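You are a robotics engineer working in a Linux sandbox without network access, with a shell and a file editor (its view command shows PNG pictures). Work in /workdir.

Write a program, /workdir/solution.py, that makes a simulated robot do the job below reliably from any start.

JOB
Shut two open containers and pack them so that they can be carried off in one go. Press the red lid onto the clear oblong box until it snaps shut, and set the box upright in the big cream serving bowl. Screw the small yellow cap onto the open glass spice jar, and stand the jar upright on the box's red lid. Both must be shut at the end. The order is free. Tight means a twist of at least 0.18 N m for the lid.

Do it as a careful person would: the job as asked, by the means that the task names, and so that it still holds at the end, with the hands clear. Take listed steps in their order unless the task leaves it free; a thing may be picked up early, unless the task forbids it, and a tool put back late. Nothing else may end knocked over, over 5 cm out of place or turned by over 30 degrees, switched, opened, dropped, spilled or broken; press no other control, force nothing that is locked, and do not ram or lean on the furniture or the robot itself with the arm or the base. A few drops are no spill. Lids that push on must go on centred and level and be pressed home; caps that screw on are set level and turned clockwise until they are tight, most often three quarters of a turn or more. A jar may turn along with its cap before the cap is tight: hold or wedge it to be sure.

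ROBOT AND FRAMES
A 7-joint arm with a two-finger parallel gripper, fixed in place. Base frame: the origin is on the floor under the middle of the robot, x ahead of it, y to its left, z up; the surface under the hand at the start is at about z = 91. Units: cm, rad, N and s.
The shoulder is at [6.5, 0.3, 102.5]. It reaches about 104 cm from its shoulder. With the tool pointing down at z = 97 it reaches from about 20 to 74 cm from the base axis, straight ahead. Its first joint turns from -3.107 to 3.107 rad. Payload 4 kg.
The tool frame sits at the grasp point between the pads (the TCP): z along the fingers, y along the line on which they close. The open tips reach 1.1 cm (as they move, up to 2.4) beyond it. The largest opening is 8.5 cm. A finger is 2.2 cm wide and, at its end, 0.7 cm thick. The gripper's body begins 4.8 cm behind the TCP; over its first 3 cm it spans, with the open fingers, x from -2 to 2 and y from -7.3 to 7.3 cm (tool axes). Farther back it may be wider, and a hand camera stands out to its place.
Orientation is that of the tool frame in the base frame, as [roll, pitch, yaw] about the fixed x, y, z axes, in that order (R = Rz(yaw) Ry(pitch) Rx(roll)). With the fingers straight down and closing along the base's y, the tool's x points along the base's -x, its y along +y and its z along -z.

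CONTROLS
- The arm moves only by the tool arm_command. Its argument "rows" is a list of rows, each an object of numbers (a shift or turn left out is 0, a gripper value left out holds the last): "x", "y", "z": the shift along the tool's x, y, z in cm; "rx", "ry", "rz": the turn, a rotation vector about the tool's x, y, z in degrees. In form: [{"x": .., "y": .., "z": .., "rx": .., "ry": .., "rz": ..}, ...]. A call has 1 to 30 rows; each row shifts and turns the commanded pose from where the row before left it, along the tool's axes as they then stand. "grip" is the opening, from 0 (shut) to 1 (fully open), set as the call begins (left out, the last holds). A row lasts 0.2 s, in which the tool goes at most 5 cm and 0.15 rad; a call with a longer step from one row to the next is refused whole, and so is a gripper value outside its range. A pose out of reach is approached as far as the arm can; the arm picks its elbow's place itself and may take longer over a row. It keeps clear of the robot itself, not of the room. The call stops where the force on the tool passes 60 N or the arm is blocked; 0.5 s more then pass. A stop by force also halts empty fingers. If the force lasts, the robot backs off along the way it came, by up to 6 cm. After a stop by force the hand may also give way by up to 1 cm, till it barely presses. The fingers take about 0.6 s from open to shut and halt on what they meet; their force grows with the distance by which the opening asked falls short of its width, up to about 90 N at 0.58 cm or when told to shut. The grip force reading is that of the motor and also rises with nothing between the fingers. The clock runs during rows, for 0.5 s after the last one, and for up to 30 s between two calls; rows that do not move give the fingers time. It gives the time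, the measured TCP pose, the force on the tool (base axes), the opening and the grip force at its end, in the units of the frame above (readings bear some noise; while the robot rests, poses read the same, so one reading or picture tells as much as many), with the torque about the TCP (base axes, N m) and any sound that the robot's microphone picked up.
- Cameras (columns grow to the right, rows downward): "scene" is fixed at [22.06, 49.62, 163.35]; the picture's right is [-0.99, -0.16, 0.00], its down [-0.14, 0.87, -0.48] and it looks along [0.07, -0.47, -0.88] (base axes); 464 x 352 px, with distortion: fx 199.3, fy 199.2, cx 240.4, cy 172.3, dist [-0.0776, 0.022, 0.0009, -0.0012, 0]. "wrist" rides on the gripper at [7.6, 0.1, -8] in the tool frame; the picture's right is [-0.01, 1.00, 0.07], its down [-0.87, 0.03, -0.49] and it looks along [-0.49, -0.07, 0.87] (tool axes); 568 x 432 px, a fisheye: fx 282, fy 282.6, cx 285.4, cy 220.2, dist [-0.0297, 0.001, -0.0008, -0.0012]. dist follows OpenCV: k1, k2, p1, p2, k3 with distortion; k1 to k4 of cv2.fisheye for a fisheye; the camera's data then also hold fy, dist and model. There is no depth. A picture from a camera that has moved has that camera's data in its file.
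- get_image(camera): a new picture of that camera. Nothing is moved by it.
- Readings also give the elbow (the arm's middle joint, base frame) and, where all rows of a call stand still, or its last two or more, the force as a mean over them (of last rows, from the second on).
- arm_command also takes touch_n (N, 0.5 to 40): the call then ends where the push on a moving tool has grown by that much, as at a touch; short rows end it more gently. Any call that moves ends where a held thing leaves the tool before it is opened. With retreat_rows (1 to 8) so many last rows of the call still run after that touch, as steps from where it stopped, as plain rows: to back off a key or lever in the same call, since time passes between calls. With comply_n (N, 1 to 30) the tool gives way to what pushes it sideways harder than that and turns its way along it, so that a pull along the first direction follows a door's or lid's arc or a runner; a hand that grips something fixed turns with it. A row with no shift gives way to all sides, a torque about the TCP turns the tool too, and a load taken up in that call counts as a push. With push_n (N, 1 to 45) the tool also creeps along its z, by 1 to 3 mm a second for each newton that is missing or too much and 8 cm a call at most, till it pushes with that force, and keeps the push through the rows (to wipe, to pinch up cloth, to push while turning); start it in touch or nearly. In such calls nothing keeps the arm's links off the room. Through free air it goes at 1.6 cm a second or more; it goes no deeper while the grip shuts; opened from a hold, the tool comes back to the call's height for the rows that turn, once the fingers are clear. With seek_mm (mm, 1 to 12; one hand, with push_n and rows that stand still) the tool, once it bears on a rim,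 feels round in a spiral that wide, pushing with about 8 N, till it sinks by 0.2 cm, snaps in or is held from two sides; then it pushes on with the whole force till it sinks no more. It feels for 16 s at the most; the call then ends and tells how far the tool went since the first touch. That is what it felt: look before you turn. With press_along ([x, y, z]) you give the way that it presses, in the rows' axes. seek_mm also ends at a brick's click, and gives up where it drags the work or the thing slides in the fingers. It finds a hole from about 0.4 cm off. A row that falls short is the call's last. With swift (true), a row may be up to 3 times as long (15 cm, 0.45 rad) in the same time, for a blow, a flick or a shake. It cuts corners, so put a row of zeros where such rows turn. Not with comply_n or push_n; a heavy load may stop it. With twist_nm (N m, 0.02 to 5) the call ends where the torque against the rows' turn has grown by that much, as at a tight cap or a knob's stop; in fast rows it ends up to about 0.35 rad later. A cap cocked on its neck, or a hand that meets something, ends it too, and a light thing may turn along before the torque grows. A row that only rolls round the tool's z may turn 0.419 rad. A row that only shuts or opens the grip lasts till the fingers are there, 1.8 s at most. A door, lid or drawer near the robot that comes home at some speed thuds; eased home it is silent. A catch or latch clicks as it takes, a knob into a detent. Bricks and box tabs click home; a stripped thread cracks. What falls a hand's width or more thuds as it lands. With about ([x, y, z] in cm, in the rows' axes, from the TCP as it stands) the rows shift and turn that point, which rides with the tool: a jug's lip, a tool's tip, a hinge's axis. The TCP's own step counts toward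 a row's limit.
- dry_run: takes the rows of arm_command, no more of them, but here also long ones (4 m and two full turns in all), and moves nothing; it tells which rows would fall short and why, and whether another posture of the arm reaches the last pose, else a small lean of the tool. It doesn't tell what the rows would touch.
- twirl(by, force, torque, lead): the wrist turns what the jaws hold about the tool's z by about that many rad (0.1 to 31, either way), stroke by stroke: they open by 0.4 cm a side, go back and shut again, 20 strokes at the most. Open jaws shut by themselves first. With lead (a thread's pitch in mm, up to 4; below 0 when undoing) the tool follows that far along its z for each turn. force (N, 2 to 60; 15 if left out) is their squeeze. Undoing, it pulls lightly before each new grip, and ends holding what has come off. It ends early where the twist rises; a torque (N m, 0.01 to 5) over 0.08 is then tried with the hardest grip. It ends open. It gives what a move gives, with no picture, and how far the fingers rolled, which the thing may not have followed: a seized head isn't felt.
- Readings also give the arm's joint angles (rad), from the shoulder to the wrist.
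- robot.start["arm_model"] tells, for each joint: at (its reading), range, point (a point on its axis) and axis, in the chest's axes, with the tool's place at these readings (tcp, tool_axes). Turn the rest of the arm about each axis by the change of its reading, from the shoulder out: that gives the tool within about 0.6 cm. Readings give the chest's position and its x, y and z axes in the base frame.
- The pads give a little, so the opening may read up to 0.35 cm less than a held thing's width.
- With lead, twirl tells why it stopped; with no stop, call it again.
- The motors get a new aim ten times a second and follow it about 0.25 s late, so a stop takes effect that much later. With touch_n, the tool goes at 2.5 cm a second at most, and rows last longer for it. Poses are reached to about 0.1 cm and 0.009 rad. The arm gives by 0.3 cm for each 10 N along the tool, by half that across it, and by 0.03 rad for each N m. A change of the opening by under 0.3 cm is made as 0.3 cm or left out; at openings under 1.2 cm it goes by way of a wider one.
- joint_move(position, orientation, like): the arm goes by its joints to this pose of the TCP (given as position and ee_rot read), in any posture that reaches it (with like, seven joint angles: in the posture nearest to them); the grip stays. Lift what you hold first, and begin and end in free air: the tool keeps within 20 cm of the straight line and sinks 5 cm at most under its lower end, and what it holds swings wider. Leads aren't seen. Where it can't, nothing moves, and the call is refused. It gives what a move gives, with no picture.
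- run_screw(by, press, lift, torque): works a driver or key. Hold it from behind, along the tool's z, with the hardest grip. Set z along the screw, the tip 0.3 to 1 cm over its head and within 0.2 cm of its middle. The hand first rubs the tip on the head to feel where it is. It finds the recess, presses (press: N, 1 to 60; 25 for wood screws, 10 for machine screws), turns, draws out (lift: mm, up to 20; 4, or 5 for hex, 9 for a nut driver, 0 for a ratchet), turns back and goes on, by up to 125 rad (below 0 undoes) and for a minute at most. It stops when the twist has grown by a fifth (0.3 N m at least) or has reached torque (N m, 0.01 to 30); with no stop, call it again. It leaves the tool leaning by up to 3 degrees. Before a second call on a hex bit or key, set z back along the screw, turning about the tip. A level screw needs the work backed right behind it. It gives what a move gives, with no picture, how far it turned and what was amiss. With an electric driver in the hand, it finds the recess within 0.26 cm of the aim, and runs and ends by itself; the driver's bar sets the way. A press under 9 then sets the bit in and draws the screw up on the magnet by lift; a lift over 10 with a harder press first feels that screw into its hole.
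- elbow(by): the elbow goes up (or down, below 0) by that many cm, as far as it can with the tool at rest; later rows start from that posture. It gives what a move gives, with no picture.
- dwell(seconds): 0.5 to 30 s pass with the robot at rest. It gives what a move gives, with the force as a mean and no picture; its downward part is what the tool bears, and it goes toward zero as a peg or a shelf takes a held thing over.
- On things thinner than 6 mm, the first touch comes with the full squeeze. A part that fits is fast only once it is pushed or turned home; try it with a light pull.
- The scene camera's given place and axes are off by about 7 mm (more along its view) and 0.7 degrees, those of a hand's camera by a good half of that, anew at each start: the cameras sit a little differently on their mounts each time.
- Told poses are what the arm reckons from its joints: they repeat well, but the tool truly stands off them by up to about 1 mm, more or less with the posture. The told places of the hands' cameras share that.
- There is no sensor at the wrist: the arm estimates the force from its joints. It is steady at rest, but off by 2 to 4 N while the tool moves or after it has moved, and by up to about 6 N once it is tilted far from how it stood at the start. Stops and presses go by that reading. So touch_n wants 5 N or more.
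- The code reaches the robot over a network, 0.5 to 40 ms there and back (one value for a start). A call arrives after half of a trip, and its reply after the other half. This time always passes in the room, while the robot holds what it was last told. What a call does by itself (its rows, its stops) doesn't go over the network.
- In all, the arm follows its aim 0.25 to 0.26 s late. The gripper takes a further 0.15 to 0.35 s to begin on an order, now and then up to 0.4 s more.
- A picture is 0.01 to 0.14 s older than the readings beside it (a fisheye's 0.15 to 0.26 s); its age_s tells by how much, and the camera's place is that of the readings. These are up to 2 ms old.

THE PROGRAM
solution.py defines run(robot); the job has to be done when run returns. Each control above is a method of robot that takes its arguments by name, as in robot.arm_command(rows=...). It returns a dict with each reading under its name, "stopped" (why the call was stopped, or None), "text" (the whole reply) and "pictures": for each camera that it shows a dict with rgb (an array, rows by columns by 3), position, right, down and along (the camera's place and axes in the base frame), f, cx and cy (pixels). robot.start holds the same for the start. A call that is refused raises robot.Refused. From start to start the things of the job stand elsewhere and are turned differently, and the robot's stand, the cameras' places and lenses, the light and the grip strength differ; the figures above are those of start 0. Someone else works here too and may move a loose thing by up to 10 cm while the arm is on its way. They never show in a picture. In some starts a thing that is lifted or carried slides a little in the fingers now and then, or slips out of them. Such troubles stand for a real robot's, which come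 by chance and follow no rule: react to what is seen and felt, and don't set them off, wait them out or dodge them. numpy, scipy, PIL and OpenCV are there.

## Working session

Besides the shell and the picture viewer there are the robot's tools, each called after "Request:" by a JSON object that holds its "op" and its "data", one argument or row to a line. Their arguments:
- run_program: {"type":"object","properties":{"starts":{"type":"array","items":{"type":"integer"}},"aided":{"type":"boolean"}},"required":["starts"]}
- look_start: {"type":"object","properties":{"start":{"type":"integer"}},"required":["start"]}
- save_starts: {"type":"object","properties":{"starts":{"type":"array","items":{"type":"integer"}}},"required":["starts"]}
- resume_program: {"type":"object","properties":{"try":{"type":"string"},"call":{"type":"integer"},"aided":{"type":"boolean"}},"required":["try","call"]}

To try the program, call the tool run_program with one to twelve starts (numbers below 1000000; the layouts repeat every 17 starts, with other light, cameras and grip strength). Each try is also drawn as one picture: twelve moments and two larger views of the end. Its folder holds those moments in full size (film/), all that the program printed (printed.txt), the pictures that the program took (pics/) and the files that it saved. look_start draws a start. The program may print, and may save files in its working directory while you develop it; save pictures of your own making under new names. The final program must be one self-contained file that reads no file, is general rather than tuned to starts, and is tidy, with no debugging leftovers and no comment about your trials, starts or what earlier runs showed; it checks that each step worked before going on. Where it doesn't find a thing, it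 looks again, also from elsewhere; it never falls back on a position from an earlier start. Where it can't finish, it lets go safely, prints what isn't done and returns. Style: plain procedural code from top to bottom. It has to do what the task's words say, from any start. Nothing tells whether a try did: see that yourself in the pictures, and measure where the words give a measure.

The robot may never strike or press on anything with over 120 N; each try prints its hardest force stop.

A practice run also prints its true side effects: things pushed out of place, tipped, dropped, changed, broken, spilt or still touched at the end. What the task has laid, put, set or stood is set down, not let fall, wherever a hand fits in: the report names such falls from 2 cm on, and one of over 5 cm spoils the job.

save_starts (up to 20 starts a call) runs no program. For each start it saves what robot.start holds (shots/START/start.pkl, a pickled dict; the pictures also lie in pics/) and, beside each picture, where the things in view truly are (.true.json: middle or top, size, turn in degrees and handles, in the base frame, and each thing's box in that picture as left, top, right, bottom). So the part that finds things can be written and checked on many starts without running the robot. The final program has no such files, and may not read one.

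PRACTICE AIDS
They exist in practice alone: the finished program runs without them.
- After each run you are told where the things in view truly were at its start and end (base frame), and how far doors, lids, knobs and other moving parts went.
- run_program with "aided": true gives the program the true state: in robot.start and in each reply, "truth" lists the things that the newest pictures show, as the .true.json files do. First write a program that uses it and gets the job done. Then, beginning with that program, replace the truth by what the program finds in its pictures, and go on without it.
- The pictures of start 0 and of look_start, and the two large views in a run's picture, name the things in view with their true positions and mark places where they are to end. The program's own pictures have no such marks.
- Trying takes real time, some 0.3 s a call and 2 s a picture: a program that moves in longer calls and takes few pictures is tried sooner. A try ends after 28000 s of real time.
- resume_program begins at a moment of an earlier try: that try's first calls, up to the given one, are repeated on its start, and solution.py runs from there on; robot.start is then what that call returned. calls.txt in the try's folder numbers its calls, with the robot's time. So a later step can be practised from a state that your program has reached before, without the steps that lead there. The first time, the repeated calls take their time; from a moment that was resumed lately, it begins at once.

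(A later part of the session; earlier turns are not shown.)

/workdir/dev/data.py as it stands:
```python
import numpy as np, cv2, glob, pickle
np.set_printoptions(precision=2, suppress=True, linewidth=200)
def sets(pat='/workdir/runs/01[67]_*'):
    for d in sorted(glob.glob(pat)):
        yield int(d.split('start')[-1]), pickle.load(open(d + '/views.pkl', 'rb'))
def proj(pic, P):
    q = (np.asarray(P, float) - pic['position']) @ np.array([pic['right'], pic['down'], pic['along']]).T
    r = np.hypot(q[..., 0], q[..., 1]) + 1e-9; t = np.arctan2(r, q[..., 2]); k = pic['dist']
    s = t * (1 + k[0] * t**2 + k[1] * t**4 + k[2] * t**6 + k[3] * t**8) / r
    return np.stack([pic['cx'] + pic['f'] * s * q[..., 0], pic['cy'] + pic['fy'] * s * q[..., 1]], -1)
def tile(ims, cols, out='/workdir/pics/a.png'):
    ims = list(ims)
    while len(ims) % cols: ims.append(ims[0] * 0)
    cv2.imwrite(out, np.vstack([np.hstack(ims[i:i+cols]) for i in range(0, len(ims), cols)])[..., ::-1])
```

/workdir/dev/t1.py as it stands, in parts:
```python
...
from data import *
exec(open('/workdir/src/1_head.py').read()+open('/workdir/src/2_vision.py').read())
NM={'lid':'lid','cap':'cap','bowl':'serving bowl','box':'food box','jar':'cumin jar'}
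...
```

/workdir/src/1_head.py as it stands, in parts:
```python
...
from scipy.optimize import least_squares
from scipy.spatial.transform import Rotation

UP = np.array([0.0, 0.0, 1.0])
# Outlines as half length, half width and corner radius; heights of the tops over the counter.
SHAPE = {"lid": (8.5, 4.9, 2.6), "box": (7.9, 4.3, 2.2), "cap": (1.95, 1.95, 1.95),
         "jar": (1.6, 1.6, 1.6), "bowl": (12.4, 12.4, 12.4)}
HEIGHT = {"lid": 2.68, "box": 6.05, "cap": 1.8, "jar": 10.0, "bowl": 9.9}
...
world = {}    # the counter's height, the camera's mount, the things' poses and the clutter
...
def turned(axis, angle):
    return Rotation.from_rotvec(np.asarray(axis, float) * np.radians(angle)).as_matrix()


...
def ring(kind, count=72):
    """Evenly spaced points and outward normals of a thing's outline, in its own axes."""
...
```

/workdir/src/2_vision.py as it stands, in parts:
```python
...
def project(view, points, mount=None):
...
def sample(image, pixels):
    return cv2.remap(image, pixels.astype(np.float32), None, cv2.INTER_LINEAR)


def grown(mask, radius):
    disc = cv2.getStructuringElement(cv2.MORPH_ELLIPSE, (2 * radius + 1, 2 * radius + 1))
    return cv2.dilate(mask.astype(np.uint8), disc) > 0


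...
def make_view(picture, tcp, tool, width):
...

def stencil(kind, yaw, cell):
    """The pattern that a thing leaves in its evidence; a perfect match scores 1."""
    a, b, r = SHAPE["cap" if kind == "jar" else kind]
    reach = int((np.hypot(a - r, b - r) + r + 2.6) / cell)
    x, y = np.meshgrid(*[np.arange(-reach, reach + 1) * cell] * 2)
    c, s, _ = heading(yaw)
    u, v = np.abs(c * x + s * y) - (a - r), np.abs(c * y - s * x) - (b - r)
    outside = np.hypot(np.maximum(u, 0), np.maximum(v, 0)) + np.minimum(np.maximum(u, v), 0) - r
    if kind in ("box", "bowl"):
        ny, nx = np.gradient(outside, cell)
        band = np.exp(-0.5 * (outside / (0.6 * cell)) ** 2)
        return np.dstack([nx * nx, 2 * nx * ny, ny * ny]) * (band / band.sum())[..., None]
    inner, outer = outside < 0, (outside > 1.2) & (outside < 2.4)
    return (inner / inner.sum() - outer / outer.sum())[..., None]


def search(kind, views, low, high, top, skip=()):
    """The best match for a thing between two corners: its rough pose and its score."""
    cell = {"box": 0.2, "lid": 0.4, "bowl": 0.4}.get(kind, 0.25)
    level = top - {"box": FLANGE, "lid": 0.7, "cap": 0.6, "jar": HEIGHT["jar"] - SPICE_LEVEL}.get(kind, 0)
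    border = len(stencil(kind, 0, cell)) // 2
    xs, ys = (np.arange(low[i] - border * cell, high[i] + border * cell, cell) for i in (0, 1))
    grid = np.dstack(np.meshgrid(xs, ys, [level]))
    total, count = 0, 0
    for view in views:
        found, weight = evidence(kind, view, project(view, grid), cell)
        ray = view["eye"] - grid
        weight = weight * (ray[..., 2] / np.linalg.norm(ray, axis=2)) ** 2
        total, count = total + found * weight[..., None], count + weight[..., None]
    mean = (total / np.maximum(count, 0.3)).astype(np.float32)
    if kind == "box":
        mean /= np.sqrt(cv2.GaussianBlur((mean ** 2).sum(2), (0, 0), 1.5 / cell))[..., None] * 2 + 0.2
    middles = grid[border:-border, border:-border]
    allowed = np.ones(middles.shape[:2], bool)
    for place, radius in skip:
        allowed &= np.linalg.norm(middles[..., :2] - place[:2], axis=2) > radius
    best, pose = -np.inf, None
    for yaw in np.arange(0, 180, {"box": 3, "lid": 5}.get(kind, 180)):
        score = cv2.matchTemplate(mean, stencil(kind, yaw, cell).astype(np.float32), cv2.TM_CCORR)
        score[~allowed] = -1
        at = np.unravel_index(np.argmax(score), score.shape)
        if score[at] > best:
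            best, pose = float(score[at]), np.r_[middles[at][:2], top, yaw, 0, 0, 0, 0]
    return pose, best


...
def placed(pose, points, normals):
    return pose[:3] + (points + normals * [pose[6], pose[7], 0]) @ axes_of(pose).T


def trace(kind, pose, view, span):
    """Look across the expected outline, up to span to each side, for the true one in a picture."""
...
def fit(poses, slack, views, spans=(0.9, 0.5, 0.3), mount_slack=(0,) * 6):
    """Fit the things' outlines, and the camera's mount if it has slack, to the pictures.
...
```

View /workdir/pics/a.png

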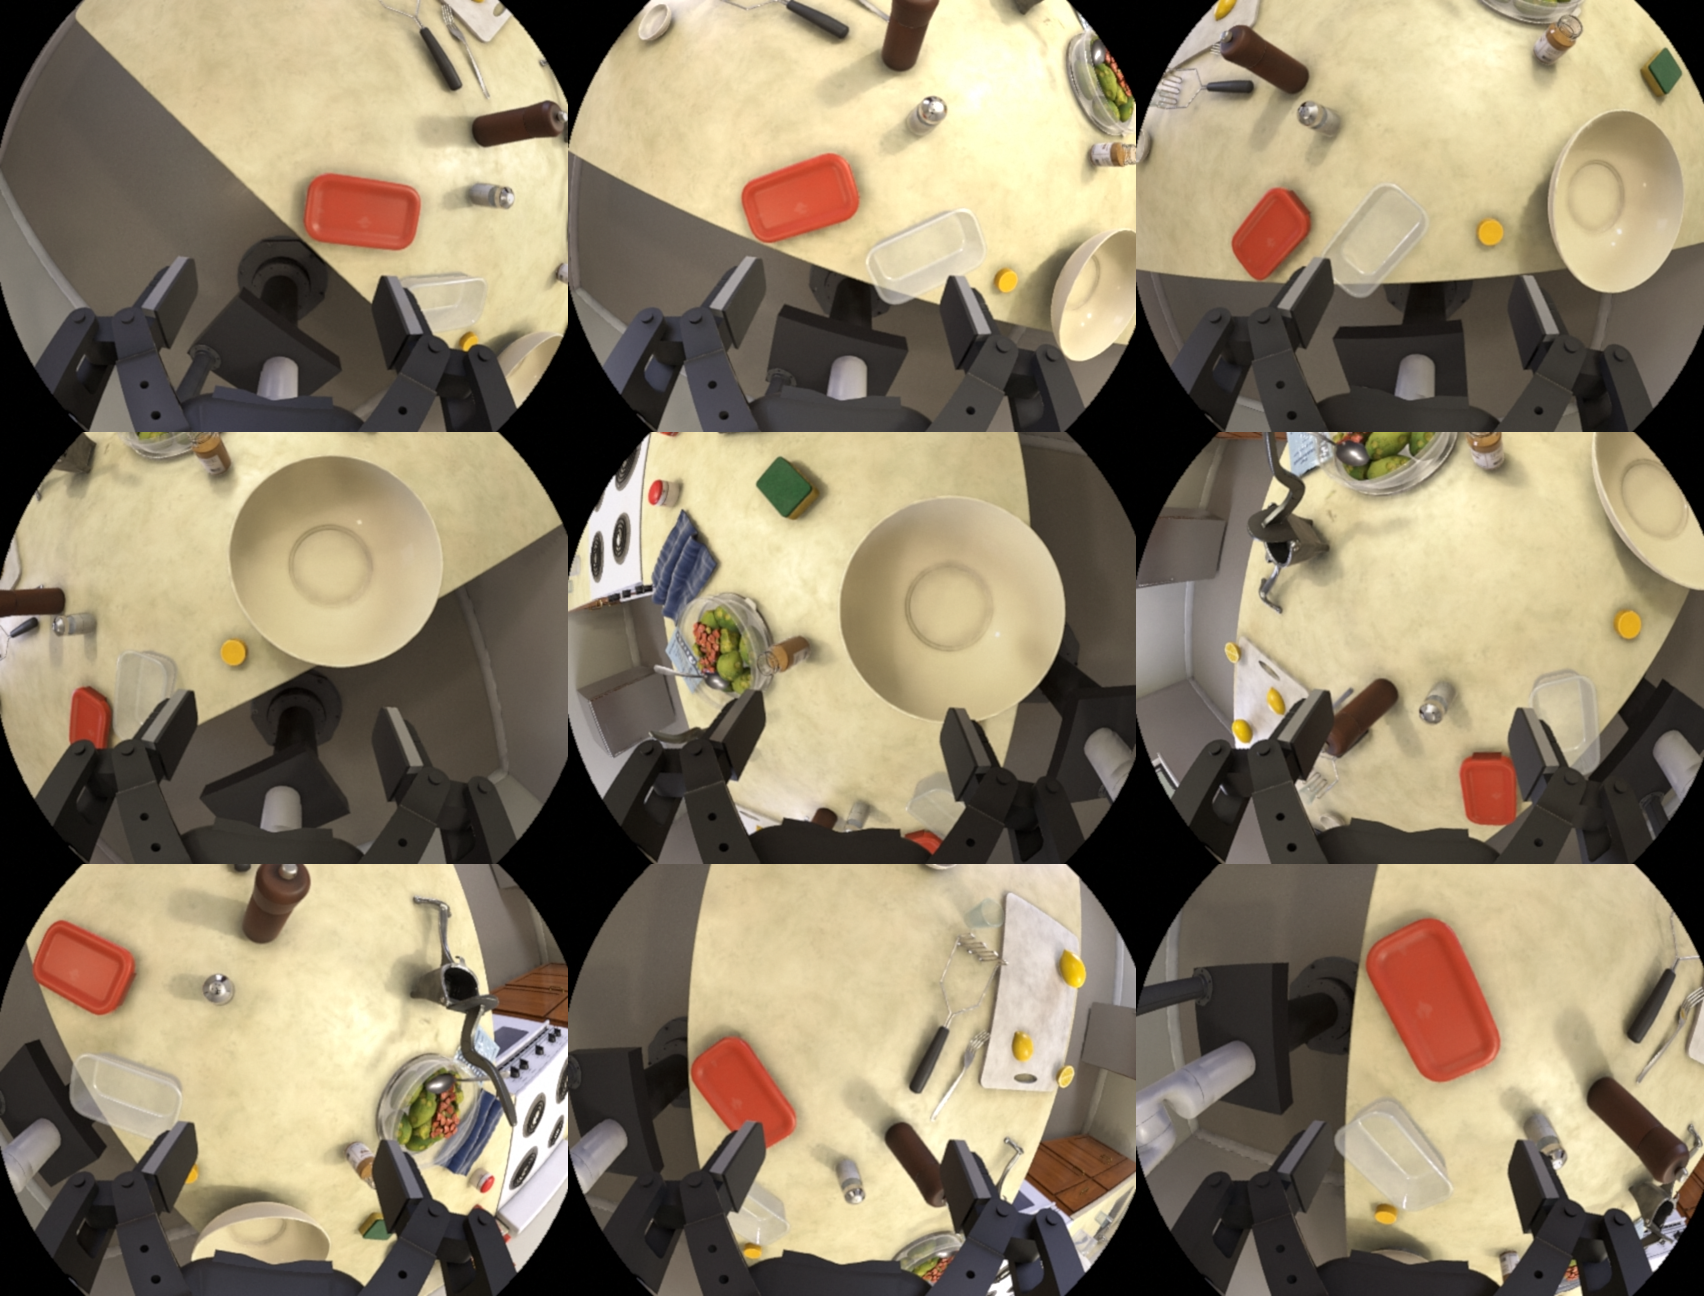

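```bash
cd /workdir && python - <<'EOF'
import re
s=open('src/1_head.py').read()
s=s.replace('''SHAPE = {"lid": (8.5, 4.9, 2.6), "box": (7.9, 4.3, 2.2), "cap": (1.95, 1.95, 1.95),''','''SHAPE = {"lid": (8.36, 4.83, 2.25), "box": (7.84, 4.22, 2.0), "cap": (1.85, 1.85, 1.85),''')
open('src/1_head.py','w').write(s)
s=open('src/2_vision.py').read()
s=s.replace('''def stencil(kind, yaw, cell):
    """The pattern that a thing leaves in its evidence; a perfect match scores 1."""''','''def stencils(kind, yaw, cell):
    """The patterns that a thing's sides leave in its evidence; a perfect match scores 1."""''')
s=s.replace('''    u, v = np.abs(c * x + s * y) - (a - r), np.abs(c * y - s * x) - (b - r)
''','''    x, y = c * x + s * y, c * y - s * x
    u, v = np.abs(x) - (a - r), np.abs(y) - (b - r)
''')
s=s.replace('''        return np.dstack([nx * nx, 2 * nx * ny, ny * ny]) * (band / band.sum())[..., None]
''','''        sides = [band * ((u > v) == end) * ((x if end else y) * sign > 0) for end in (0, 1) for sign in (1, -1)]
        return [np.dstack([nx * nx, 2 * nx * ny, ny * ny]) * (side / side.sum())[..., None] for side in sides]
''')
s=s.replace('''    return (inner / inner.sum() - outer / outer.sum())[..., None]''','''    return [(inner / inner.sum() - outer / outer.sum())[..., None]]''')
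s=s.replace("len(stencil(kind, 0, cell)) // 2","len(stencils(kind, 0, cell)[0]) // 2")
s=s.replace('''        score = cv2.matchTemplate(mean, stencil(kind, yaw, cell).astype(np.float32), cv2.TM_CCORR)
''','''        sides = [cv2.matchTemplate(mean, side.astype(np.float32), cv2.TM_CCORR) for side in stencils(kind, yaw, cell)]
        score = np.prod(np.maximum(sides, 0.01), axis=0) ** (1 / len(sides))
''')
open('src/2_vision.py','w').write(s)
EOF
time python dev/t1.py
```

```text
x y z yaw dl dw | score second share
lid mean [ 0.04  0.08 -0.08 -0.12 -0.02  0.01] std [0.08 0.06 0.3  0.37 0.06 0.03] max [0.2  0.21 0.64 0.77] |0.85 0.37 0.89
lid mean [-0.01  0.02 -0.08 -0.16  0.04  0.01] std [0.06 0.06 0.3  0.41 0.05 0.03] max [0.12 0.12 0.64 0.8 ] |0.96 0.35 0.74
cap mean [ 0.08  0.   -0.25  0.   -0.02 -0.03] std [0.1  0.08 0.17 0.   0.02 0.03] max [0.32 0.18 0.67 0.  ] |0.52 0.45 0.80
cap mean [ 0.04  0.01 -0.    0.   -0.   -0.09] std [0.07 0.06 0.   0.   0.01 0.03] max [0.21 0.13 0.   0.  ] |0.89 0.10 0.75
bowl mean [ 2.07  0.94 -0.21  0.   -0.03 -0.04] std [8.72 3.82 0.36 0.   0.08 0.14] max [36.94 16.23  1.34  0.  ] |0.37 0.49 0.46
bowl mean [ 1.71  0.8   0.    0.   -0.07 -0.12] std [7.52 3.12 0.   0.   0.08 0.1 ] max [31.79 13.29  0.    0.  ] |0.19 0.27 0.40
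box mean [ 0.56 -2.67 -0.08  3.1  -0.01 -0.01] std [ 2.22 10.75  0.15 12.85  0.07  0.06] max [ 9.42 45.67  0.58 54.49] |0.27 0.31 0.42
box mean [ 0.06 -2.03 -0.   -2.26 -0.04 -0.03] std [0.54 7.98 0.   8.41 0.08 0.04] max [ 2.18 33.95  0.   35.81] |0.11 0.23 0.19
jar mean [ 0.02  0.02 -0.33  0.    0.    0.  ] std [0.19 0.11 0.23 0.   0.   0.  ] max [0.65 0.3  0.73 0.  ] |0.65 0.58 0.00
jar mean [-0.01 -0.07  0.    0.    0.    0.  ] std [0.14 0.12 0.   0.   0.   0.  ] max [0.3  0.31 0.   0.  ] |0.56 0.77 0.62
lid [-0.2  -0.15 -0.16 -0.14 -0.15  0.32  1.62  2.21  2.2   1.56  0.01 -0.43 -0.44]
box [-0.1  -0.13 -0.1  -0.1  -0.13 -0.11  0.54  1.19  1.03  0.58 -0.18 -0.29 -0.32]
real	3m45.836s
user	3m55.749s
sys	0m1.007s
```

```bash
cd /workdir && python - <<'EOF'
s=open('src/2_vision.py').read()
s=s.replace('''        return [np.dstack([nx * nx, 2 * nx * ny, ny * ny]) * (side / side.sum())[..., None] for side in sides]
''','''        return [np.dstack([nx * nx, 2 * nx * ny, ny * ny]) * (side / side.sum())[..., None]
                for side in (sides if kind == "box" else [band])]
''')
open('src/2_vision.py','w').write(s)
EOF
cat > dev/cal.py <<'EOF'
import sys,time; sys.path.insert(0,'/workdir/dev')
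from data import *
exec(open('/workdir/src/1_head.py').read()+open('/workdir/src/2_vision.py').read())
NM={'lid':'lid','cap':'cap','bowl':'serving bowl','box':'food box','jar':'cumin jar'}
out={}
pts={'lid':[],'box':[]}
for s,L in sets():
    T=L[-1]['truth']; tz=T['food box']['foot_top_z'][0]
    world['mount']=np.zeros(6)
    V=[make_view(l['pic'],l['p'],l['R'],l['w']) for l in L]
    P={k:np.r_[T[NM[k]]['centre'][:2],tz+HEIGHT[k],T[NM[k]]['yaw'],0,0,0,0] for k in ('lid','cap','bowl')}
    sl={'lid':[2,2,0,10,0,0,.2,.2],'cap':[2,2,2,0,0,0,.1,.1],'bowl':[2,2,2,0,0,0,.4,.4],'box':[1,1,0,5,0,0,.2,.2],'jar':[1,1,.3,0,0,0,0,0]}
    P,world['mount'],sh=fit(P,sl,V[:10],(1.5,0.9,0.5,0.3),[.4,.4,.4,.5,.5,.5])
    k='box';P[k]=np.r_[T[NM[k]]['centre'][:2],tz+HEIGHT[k],T[NM[k]]['yaw'],0,0,0,0]
    for k in pts:
        W=[v for v,l in zip(V,L) if l['tag']==NM[k]]
        Q,_,h=fit({k:P[k]},sl,W,(.5,.3,.3)); P[k]=Q[k]
        for v in W:
            t=trace(k,Q[k],v,.5)
            e=project(v,placed(Q[k],t['points'],t['normals'])); o=(project(v,placed(Q[k],t['points']+.1*t['normals'],t['normals']))-e)/.1
            sft=((t['seen']-e)*o).sum(1)/(o*o).sum(1)
            pts[k].append(t['points']+t['normals']*[Q[k][6],Q[k][7],0]+t['normals']*sft[:,None])
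    out[s]=(P,world['mount'],tz); print(s,world['mount'],[round(P[k][2]-tz,2) for k in P])
pickle.dump(out,open('/workdir/dev/cal.pkl','wb'))
pickle.dump(pts,open('/tmp/pts.pkl','wb'))
ims=[]
for k in pts:
    im=np.full((560,940,3),255,np.uint8)
    for g in range(10): cv2.line(im,(g*100,0),(g*100,560),(220,220,220)); cv2.line(im,(0,g*100),(940,g*100),(220,220,220))
    for p in np.abs(np.vstack(pts[k])): cv2.circle(im,(int(p[0]*100+np.random.randn()*2),int(p[1]*100+np.random.randn()*2)),1,(0,0,255) if p[2]<1 else (0,160,0),-1)
    for p in np.abs(ring(k,900)[0]): cv2.circle(im,(int(p[0]*100),int(p[1]*100)),1,(255,0,0),-1)
    ims.append(im)
tile(ims,1)
EOF
time python dev/cal.py
```

```text
102 [ 0.02  0.17 -0.08  0.56 -0.2  -0.16] [np.float64(2.68), np.float64(1.55), np.float64(9.8), np.float64(6.05)]
103 [ 0.07  0.54 -0.1   0.28  0.3   0.24] [np.float64(2.68), np.float64(1.66), np.float64(9.89), np.float64(6.05)]
104 [-0.06  0.37 -0.31 -0.11  0.58 -0.44] [np.float64(2.68), np.float64(1.68), np.float64(10.06), np.float64(6.05)]
105 [0.21 0.12 0.14 0.05 0.31 0.29] [np.float64(2.68), np.float64(1.59), np.float64(9.91), np.float64(6.05)]
106 [-0.03  0.02  0.5   0.18 -0.15  0.7 ] [np.float64(2.68), np.float64(1.63), np.float64(9.9), np.float64(6.05)]
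107 [ 0.31 -0.06  0.26  0.61  0.33 -0.45] [np.float64(2.68), np.float64(1.62), np.float64(9.91), np.float64(6.05)]
108 [-0.24 -0.28  0.49  0.73 -0.24 -0.26] [np.float64(2.68), np.float64(1.59), np.float64(9.92), np.float64(6.05)]
109 [-0.36 -0.15  0.33  0.13 -0.17 -0.21] [np.float64(2.68), np.float64(1.67), np.float64(9.7), np.float64(6.05)]
110 [-0.38 -0.08  0.13  0.38  0.11 -0.39] [np.float64(2.68), np.float64(1.7), np.float64(9.83), np.float64(6.05)]
111 [ 0.08 -0.07  0.01  0.19 -0.23  0.61] [np.float64(2.68), np.float64(1.75), np.float64(9.6), np.float64(6.05)]
112 [ 0.5  -0.12 -0.36 -0.06 -0.18 -0.17] [np.float64(2.68), np.float64(1.74), np.float64(9.39), np.float64(6.05)]
113 [-0.52  0.42  0.02 -0.13  0.02  0.42] [np.float64(2.68), np.float64(1.53), np.float64(9.81), np.float64(6.05)]
114 [ 0.54  0.25 -0.73  0.04 -0.25 -0.32] [np.float64(2.68), np.float64(1.69), np.float64(9.83), np.float64(6.05)]
115 [ 0.05  0.1  -0.45 -0.11 -0.    0.21] [np.float64(2.68), np.float64(1.15), np.float64(9.39), np.float64(6.05)]
116 [-0.09  0.18  0.34  0.2   0.25 -0.1 ] [np.float64(2.68), np.float64(1.51), np.float64(9.84), np.float64(6.05)]
117 [-0.17  0.3   0.59  0.31  0.1  -0.1 ] [np.float64(2.68), np.float64(1.48), np.float64(9.68), np.float64(6.05)]
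118 [ 0.04  0.08 -0.24 -0.01  0.04  0.14] [np.float64(2.68), np.float64(1.59), np.float64(9.6), np.float64(6.05)]
real	0m16.271s
user	0m27.885s
sys	0m0.435s
```

View /workdir/pics/a.png

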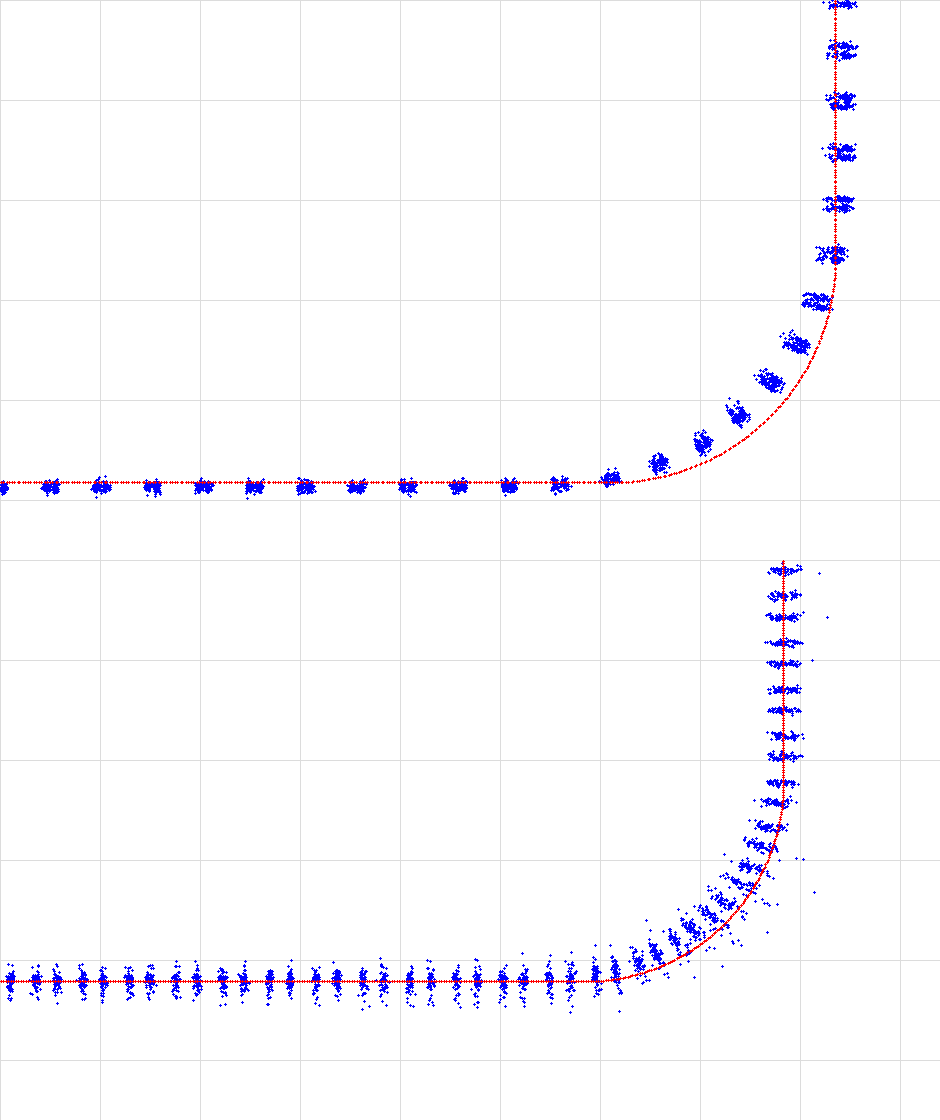

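```bash
cd /workdir && sed -i 's/"lid": (8.36, 4.83, 2.25), "box": (7.84, 4.22, 2.0)/"lid": (8.42, 4.86, 2.95), "box": (7.85, 4.22, 2.35)/' src/1_head.py && cat > dev/t3.py <<'EOF'
import sys,time; sys.path.insert(0,'/workdir/dev')
from data import *
src=open('/workdir/src/1_head.py').read()+open('/workdir/src/2_vision.py').read()
exec(src.replace("    middles = grid[border","    world['dbg']=mean\n    middles = grid[border"))
cal=pickle.load(open('/workdir/dev/cal.pkl','rb'))
ims=[]
for s,L in sets():
    P,world['mount'],z=cal[s]
    V=[make_view(l['pic'],l['p'],l['R'],l['w']) for l in L[:12]]
    skip=[(P['cap'],4),(P['bowl'],13),(P['lid'],5)]
    p,c=search('box',V[:8],(35,-60),(85,55),z+6.05,skip)
    m=world['dbg']; ims.append(np.dstack([np.clip((m[...,0]+m[...,2])*150+128,0,255).astype(np.uint8)]*3)[::1,::1])
    p2,c2=search('box',V[:8],P['box'][:2]-2,P['box'][:2]+2,z+6.05,skip)
    p3,c3=search('box',V[10:12],P['box'][:2]-12,P['box'][:2]+12,z+6.05,skip)
    print(s,p[:4],'%.2f'%c,'err',p[:2]-P['box'][:2],'true %.2f'%c2,'close %.2f'%c3,p3[:2]-P['box'][:2])
tile([cv2.resize(i,None,fx=.8,fy=.8,interpolation=cv2.INTER_AREA) for i in ims],6)
EOF
time python dev/t3.py
```

```text
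102 [71.8   6.4  97.05 99.  ] 0.40 err [0.81 0.12] true 0.42 close 0.51 [ 0. -0.]
103 [ 47.    -0.8   96.85 132.  ] 0.70 err [0.15 0.03] true 0.71 close 0.66 [-0. -0.]
104 [53.2   7.4  97.35 90.  ] 0.59 err [0.03 0.13] true 0.62 close 0.58 [-0. -0.]
105 [49.4  12.8  97.75 84.  ] 0.51 err [0.16 0.17] true 0.51 close 0.43 [-0.   0.2]
106 [60.4  -2.6  96.85 90.  ] 0.55 err [ 0.22 -0.03] true 0.58 close 0.51 [ 0. -0.]
107 [54.8   5.6  97.85 36.  ] 0.55 err [ 0.17 -0.07] true 0.55 close 0.56 [ 0. -0.]
108 [60.2  -0.6  96.25 87.  ] 0.56 err [0.12 0.07] true 0.54 close 0.60 [ 0. -0.]
109 [44.4   3.2  96.25 87.  ] 0.61 err [ 0.06 -0.04] true 0.61 close 0.57 [ 0.2 -0. ]
110 [ 55.     5.2   97.65 123.  ] 0.56 err [0.11 0.06] true 0.49 close 0.61 [ 0. -0.]
111 [ 46.8    2.6   96.85 171.  ] 0.61 err [0.11 0.  ] true 0.61 close 0.59 [ 0.2 -0. ]
112 [ 64.8  -10.8   96.65 177.  ] 0.29 err [-0.01  0.06] true 0.31 close 0.51 [0. 0.]
113 [53.8  12.4  96.25 18.  ] 0.60 err [0.18 0.02] true 0.60 close 0.55 [ 0.2 -0. ]
114 [55.    0.2  96.85 24.  ] 0.71 err [0.19 0.05] true 0.68 close 0.62 [ 0.2 -0. ]
115 [ 63.2    1.2   96.05 165.  ] 0.48 err [0.16 0.  ] true 0.46 close 0.43 [ 0. -0.]
116 [49.2   3.4  97.35 75.  ] 0.50 err [0.05 0.04] true 0.50 close 0.53 [-0. -0.]
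117 [51.2   8.8  96.95 18.  ] 0.42 err [0.15 0.17] true 0.43 close 0.36 [-0. -0.]
118 [ 72.     4.    96.95 150.  ] 0.49 err [0.04 0.15] true 0.46 close 0.64 [ 0. -0.]
real	1m50.338s
user	1m49.557s
sys	0m0.395s
```

View /workdir/pics/a.png

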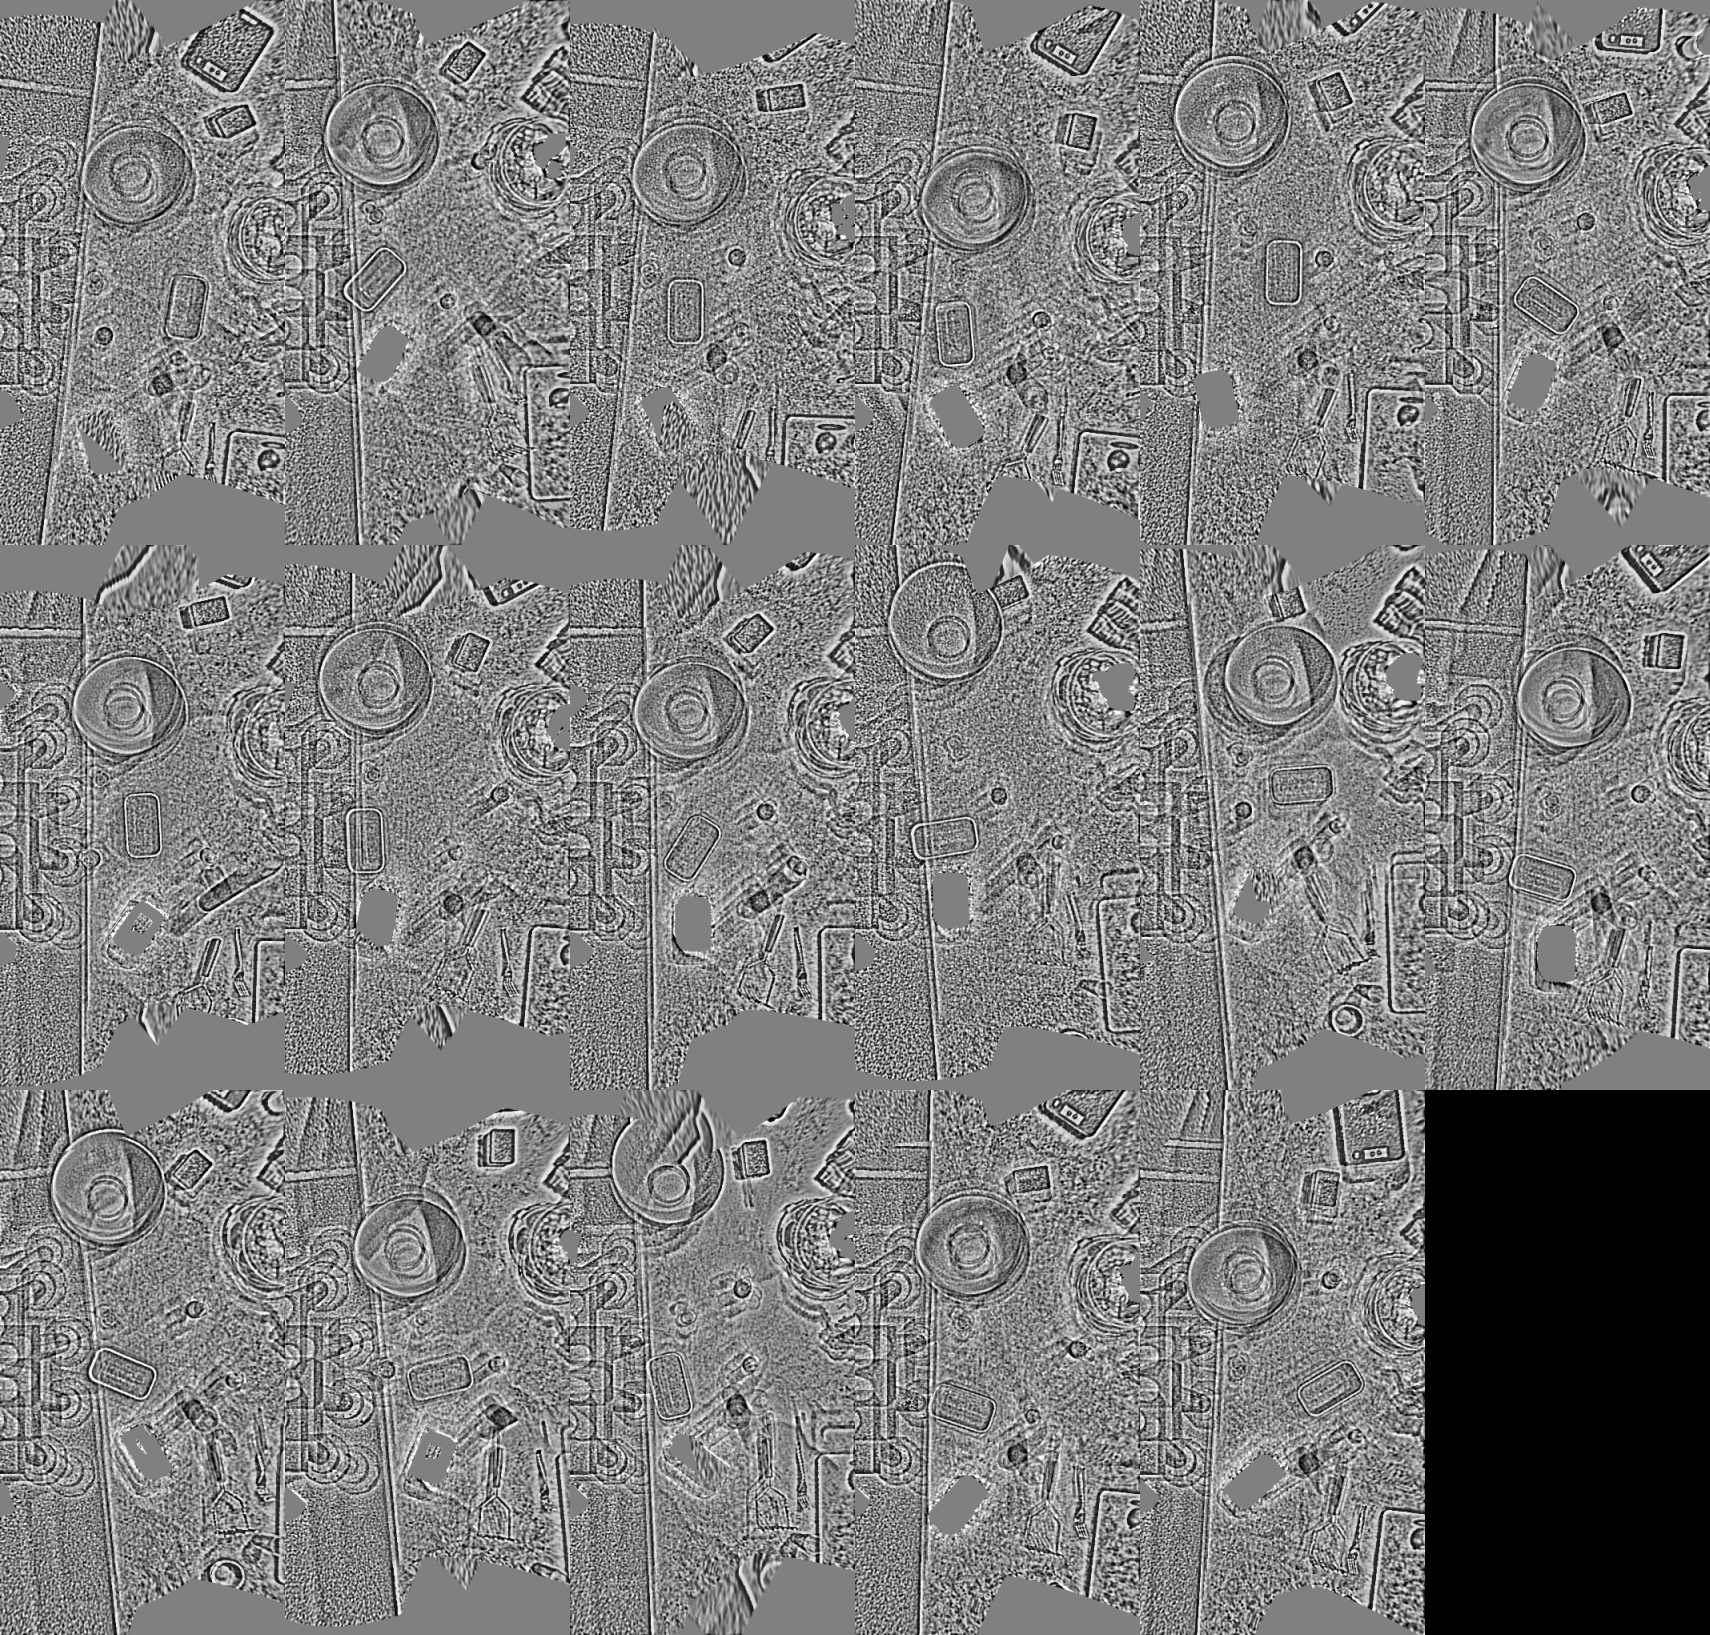

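```bash
cd /workdir && cat > dev/t4.py <<'EOF'
import sys,time; sys.path.insert(0,'/workdir/dev')
from data import *
exec(open('/workdir/src/1_head.py').read()+open('/workdir/src/2_vision.py').read())
cal=pickle.load(open('/workdir/dev/cal.pkl','rb'))
ims=[]
for s,L in sets():
    if s not in (102,105,112,115,116,117): continue
    P,world['mount'],z=cal[s]
    for l in L[10:12]:
        v=make_view(l['pic'],l['p'],l['R'],l['w'])
        c=project(v,P['box'][:3])
        ims.append(cv2.resize(cv2.getRectSubPix(l['pic']['rgb'],(240,240),tuple(map(float,c))),None,fx=1.7,fy=1.7,interpolation=cv2.INTER_CUBIC))
tile(ims,4)
EOF
time python dev/t4.py
```

```text
real	0m0.804s
user	0m0.830s
sys	0m0.161s
```

View /workdir/pics/a.png

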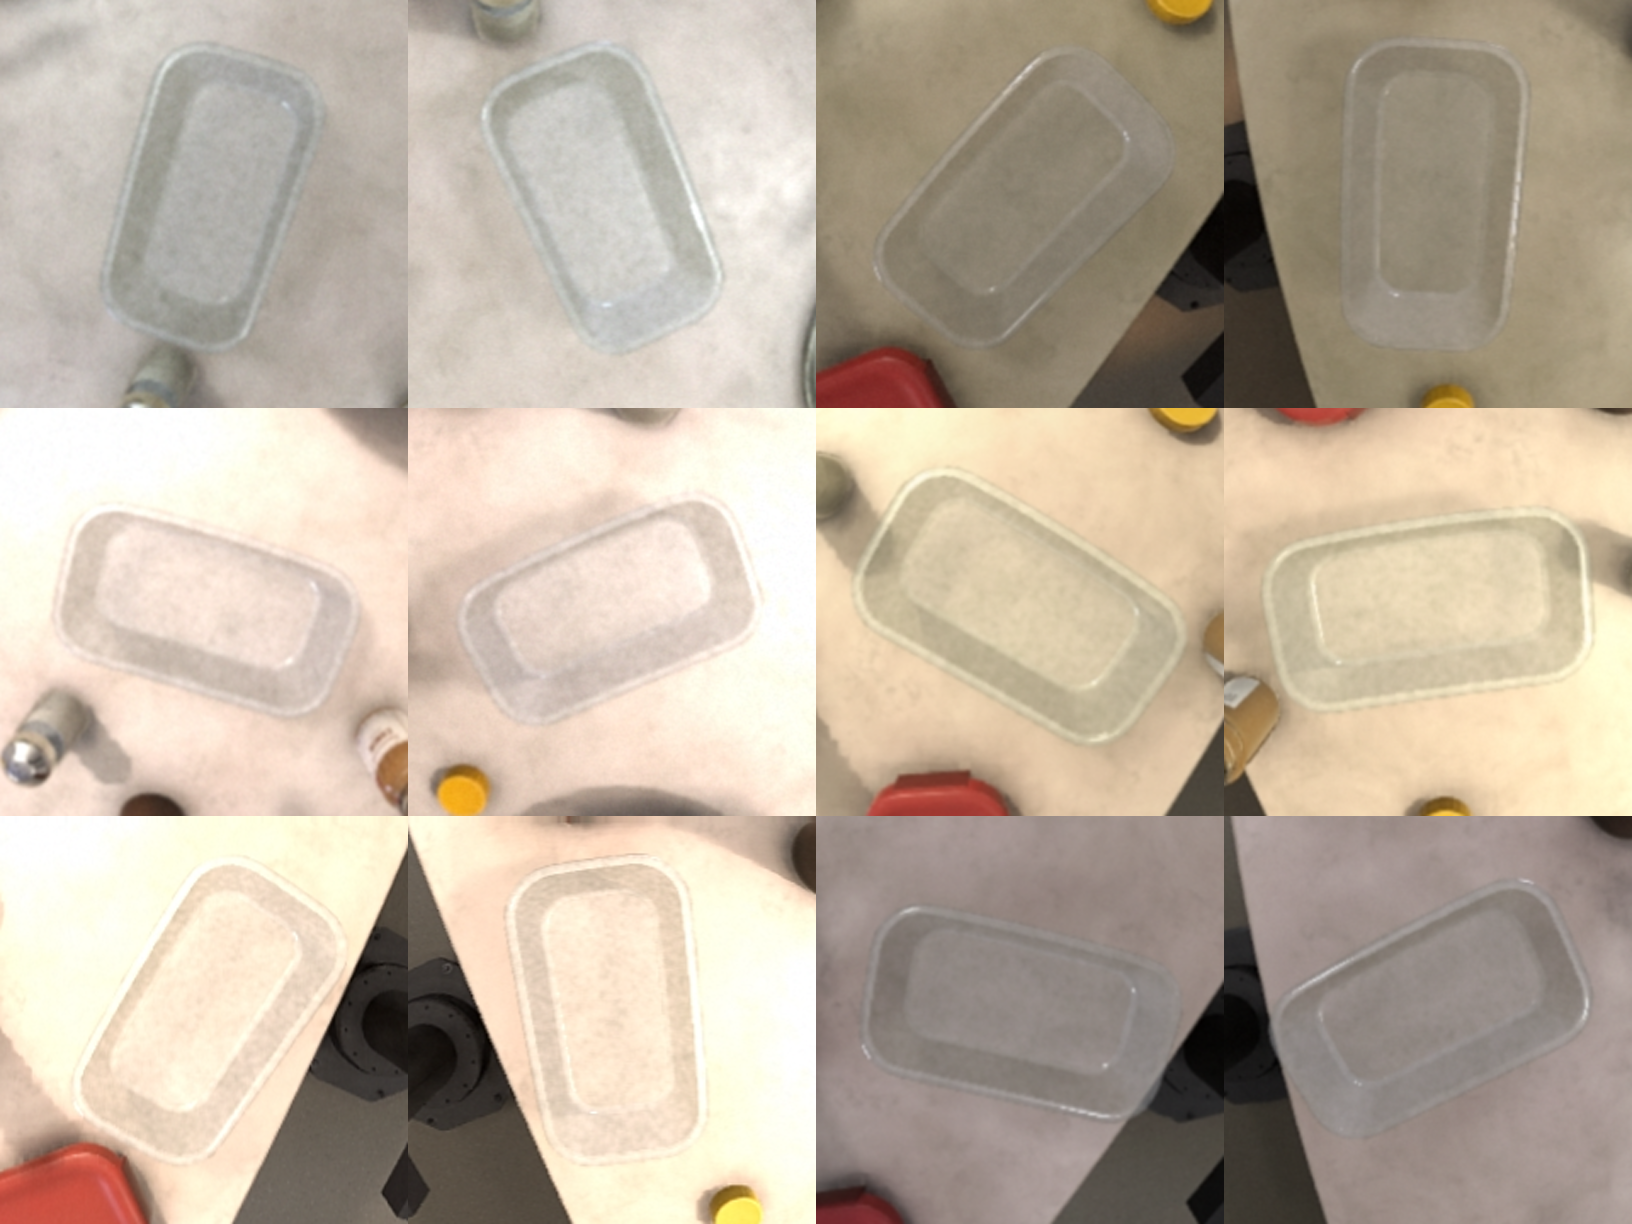

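```bash
cd /workdir && cat >> src/2_vision.py <<'EOF'


def bare_counter(view):
    """1 where the picture shows nothing but the counter, lit or in shadow."""
    change = view["colour"] - view["counter"]
    shade = change.mean(2)
    tint = np.abs(change - shade[..., None]).max(2)
    contrast = cv2.morphologyEx(view["grey"], cv2.MORPH_GRADIENT, np.ones((3, 3), np.uint8))
    other = (shade < -0.9) | (tint > 0.22) | (contrast > 0.13)
    return view["open"] * grown(~grown(other, 12), 11)


def map_counter(views):
    """Carve away all space through which bare counter is seen; what is left standing is clutter."""
    grid = np.dstack(np.meshgrid(np.arange(25.0, 96), np.arange(-70.0, 61), [world["counter"]]))
    masks = [bare_counter(view) for view in views]
    standing, layers = True, []
    for height in range(TALLEST):
        free, sightings = 0, 0
        for view, mask in zip(views, masks):
            pixels = project(view, grid + height * UP)
            free, sightings = free + (sample(mask, pixels) > 0.9), sightings + sample(view["open"], pixels)
        if height == 0:
            rows = np.flatnonzero((free > 0).any(1))
            first = grid[rows, np.argmax(free[rows] > 0, axis=1)]
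            world["edge"] = theilslopes(first[:, 0], first[:, 1], method="joint")[:2]
            world["bare"] = grid[(free > 0) & (from_edge(grid) > 0)]
        standing = standing & (free == 0) & (sightings > 0.5) & (from_edge(grid) > 3)
        layers.append(grid[standing] + height * UP)
    clutter = np.vstack(layers[1:])
    for kind in SHAPE:
        clutter = clutter[outside_of(kind, world[kind], clutter) > 2]
    world["clutter"] = clutter
EOF
cat >> src/1_head.py <<'EOF'


def outside_of(kind, pose, points):
    """How far points lie outside a thing's outline, seen from above."""
    a, b, r = SHAPE[kind]
    over = np.abs((points - pose[:3]) @ turned(UP, pose[3]))[..., :2] - [a - r, b - r]
    return np.linalg.norm(np.maximum(over, 0), axis=-1) + np.minimum(over.max(-1), 0) - r


def from_edge(points):
    """How far points lie behind the counter's front edge."""
    return points[..., 0] - np.polyval(world["edge"], points[..., 1])
EOF
sed -i 's/^from scipy.spatial.transform import Rotation/from scipy.spatial import cKDTree\nfrom scipy.spatial.transform import Rotation\nfrom scipy.stats import theilslopes/; s/^SPICE_LEVEL = 6.5 .*/&\nTALLEST = 20                # clutter is mapped up to this height/' src/1_head.py
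python -c "import scipy; print(scipy.__version__)"
cat > dev/t5.py <<'EOF'
import sys,time; sys.path.insert(0,'/workdir/dev')
from data import *
exec(open('/workdir/src/1_head.py').read()+open('/workdir/src/2_vision.py').read())
cal=pickle.load(open('/workdir/dev/cal.pkl','rb'))
ims=[]
for s,L in sets():
    P,world['mount'],z=cal[s]; T=L[-1]['truth']
    world.update(P); world['counter']=z; world['jar']=np.r_[T['cumin jar']['centre'][:2],z+10,0,0,0,0,0]
    V=[make_view(l['pic'],l['p'],l['R'],l['w']) for l in L[:8]]
    map_counter(V)
    H=np.zeros((131,71),np.uint8)
    for p in world['clutter']: H[int(p[1]+70),int(p[0]-25)]=round(p[2]-z)
    im=cv2.applyColorMap(H*13,cv2.COLORMAP_JET)[...,::-1].copy(); im[H==0]=120
    for p in world['bare']: im[int(p[1]+70),int(p[0]-25)]=230
    im=cv2.resize(im,None,fx=4,fy=4,interpolation=cv2.INTER_NEAREST)
    o=[]
    for n,t in T.items():
        c=t['centre']
        if n in ('salt shaker','pepper mill','cumin jar','cap','serving bowl'): cv2.circle(im,(int((c[0]-24.5)*4),int((c[1]+70.5)*4)),int(t['size'][0]*2),(0,0,0))
        if n in ('salt shaker','pepper mill'):
            d=np.linalg.norm(world['clutter'][:,:2]-c[:2],axis=1)<3
            o.append((n,t['foot_top_z'][1]-z,[int((np.abs(world['clutter'][d,2]-z-h)<.1).sum()) for h in (1,4,7,9,12,15,17,19)]))
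    print(s,np.array(world['edge']),[(a,c) for a,b,c in sorted(o)],[ (n,t['foot_top_z'][1]-z,t['size']) for n,t in T.items() if 'head' in n])
    ims.append(im)
tile(ims,6)
EOF
time python dev/t5.py
```

```text
1.16.1
102 [ 0. 26.] [('pepper mill', [27, 26, 26, 26, 25, 25, 15, 6]), ('salt shaker', [12, 12, 10, 8, 0, 0, 0, 0])] []
103 [ 0. 25.] [('pepper mill', [26, 26, 26, 25, 22, 22, 13, 5]), ('salt shaker', [14, 12, 8, 4, 0, 0, 0, 0])] []
104 [ 0. 25.] [('pepper mill', [26, 26, 26, 26, 25, 24, 12, 2]), ('salt shaker', [14, 9, 8, 4, 0, 0, 0, 0])] []
105 [ 0. 25.] [('pepper mill', [29, 29, 28, 28, 24, 24, 19, 7]), ('salt shaker', [16, 15, 14, 7, 0, 0, 0, 0])] []
106 [ 0. 25.] [('pepper mill', [29, 29, 28, 26, 24, 24, 15, 3]), ('salt shaker', [4, 4, 2, 1, 0, 0, 0, 0])] []
107 [ 0. 25.] [('pepper mill', [29, 29, 27, 25, 24, 22, 16, 14]), ('salt shaker', [18, 16, 15, 7, 0, 0, 0, 0])] []
108 [ 0. 25.] [('pepper mill', [27, 27, 27, 26, 18, 11, 9, 9]), ('salt shaker', [14, 13, 10, 6, 0, 0, 0, 0])] []
109 [ 0. 25.] [('pepper mill', [28, 28, 28, 28, 26, 26, 18, 10]), ('salt shaker', [10, 7, 6, 2, 0, 0, 0, 0])] []
110 [ 0. 25.] [('pepper mill', [29, 29, 28, 28, 27, 21, 12, 1]), ('salt shaker', [22, 21, 17, 9, 0, 0, 0, 0])] []
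111 [ 0. 28.] [('pepper mill', [27, 27, 27, 25, 25, 25, 13, 1]), ('salt shaker', [15, 15, 12, 10, 0, 0, 0, 0])] []
112 [ 0. 38.] [('pepper mill', [30, 30, 29, 29, 24, 23, 14, 0]), ('salt shaker', [19, 15, 13, 5, 0, 0, 0, 0])] []
113 [ 0. 25.] [('pepper mill', [28, 28, 27, 27, 25, 25, 19, 6]), ('salt shaker', [21, 18, 15, 9, 0, 0, 0, 0])] []
114 [ 0. 25.] [('pepper mill', [28, 28, 28, 27, 24, 24, 17, 3]), ('salt shaker', [16, 14, 11, 8, 1, 0, 0, 0])] []
115 [ 0. 39.] [('pepper mill', [28, 28, 28, 19, 0, 0, 0, 0]), ('salt shaker', [20, 14, 12, 4, 0, 0, 0, 0])] []
116 [ 0. 25.] [('pepper mill', [29, 29, 29, 26, 23, 22, 13, 0]), ('salt shaker', [19, 16, 13, 5, 0, 0, 0, 0])] []
117 [ 0. 25.] [('pepper mill', [28, 27, 26, 26, 25, 24, 14, 3]), ('salt shaker', [16, 16, 11, 5, 0, 0, 0, 0])] []
118 [ 0. 25.] [('pepper mill', [31, 31, 29, 26, 25, 25, 17, 7]), ('salt shaker', [17, 16, 14, 6, 0, 0, 0, 0])] []
real	0m7.505s
user	0m7.092s
sys	0m0.456s
```

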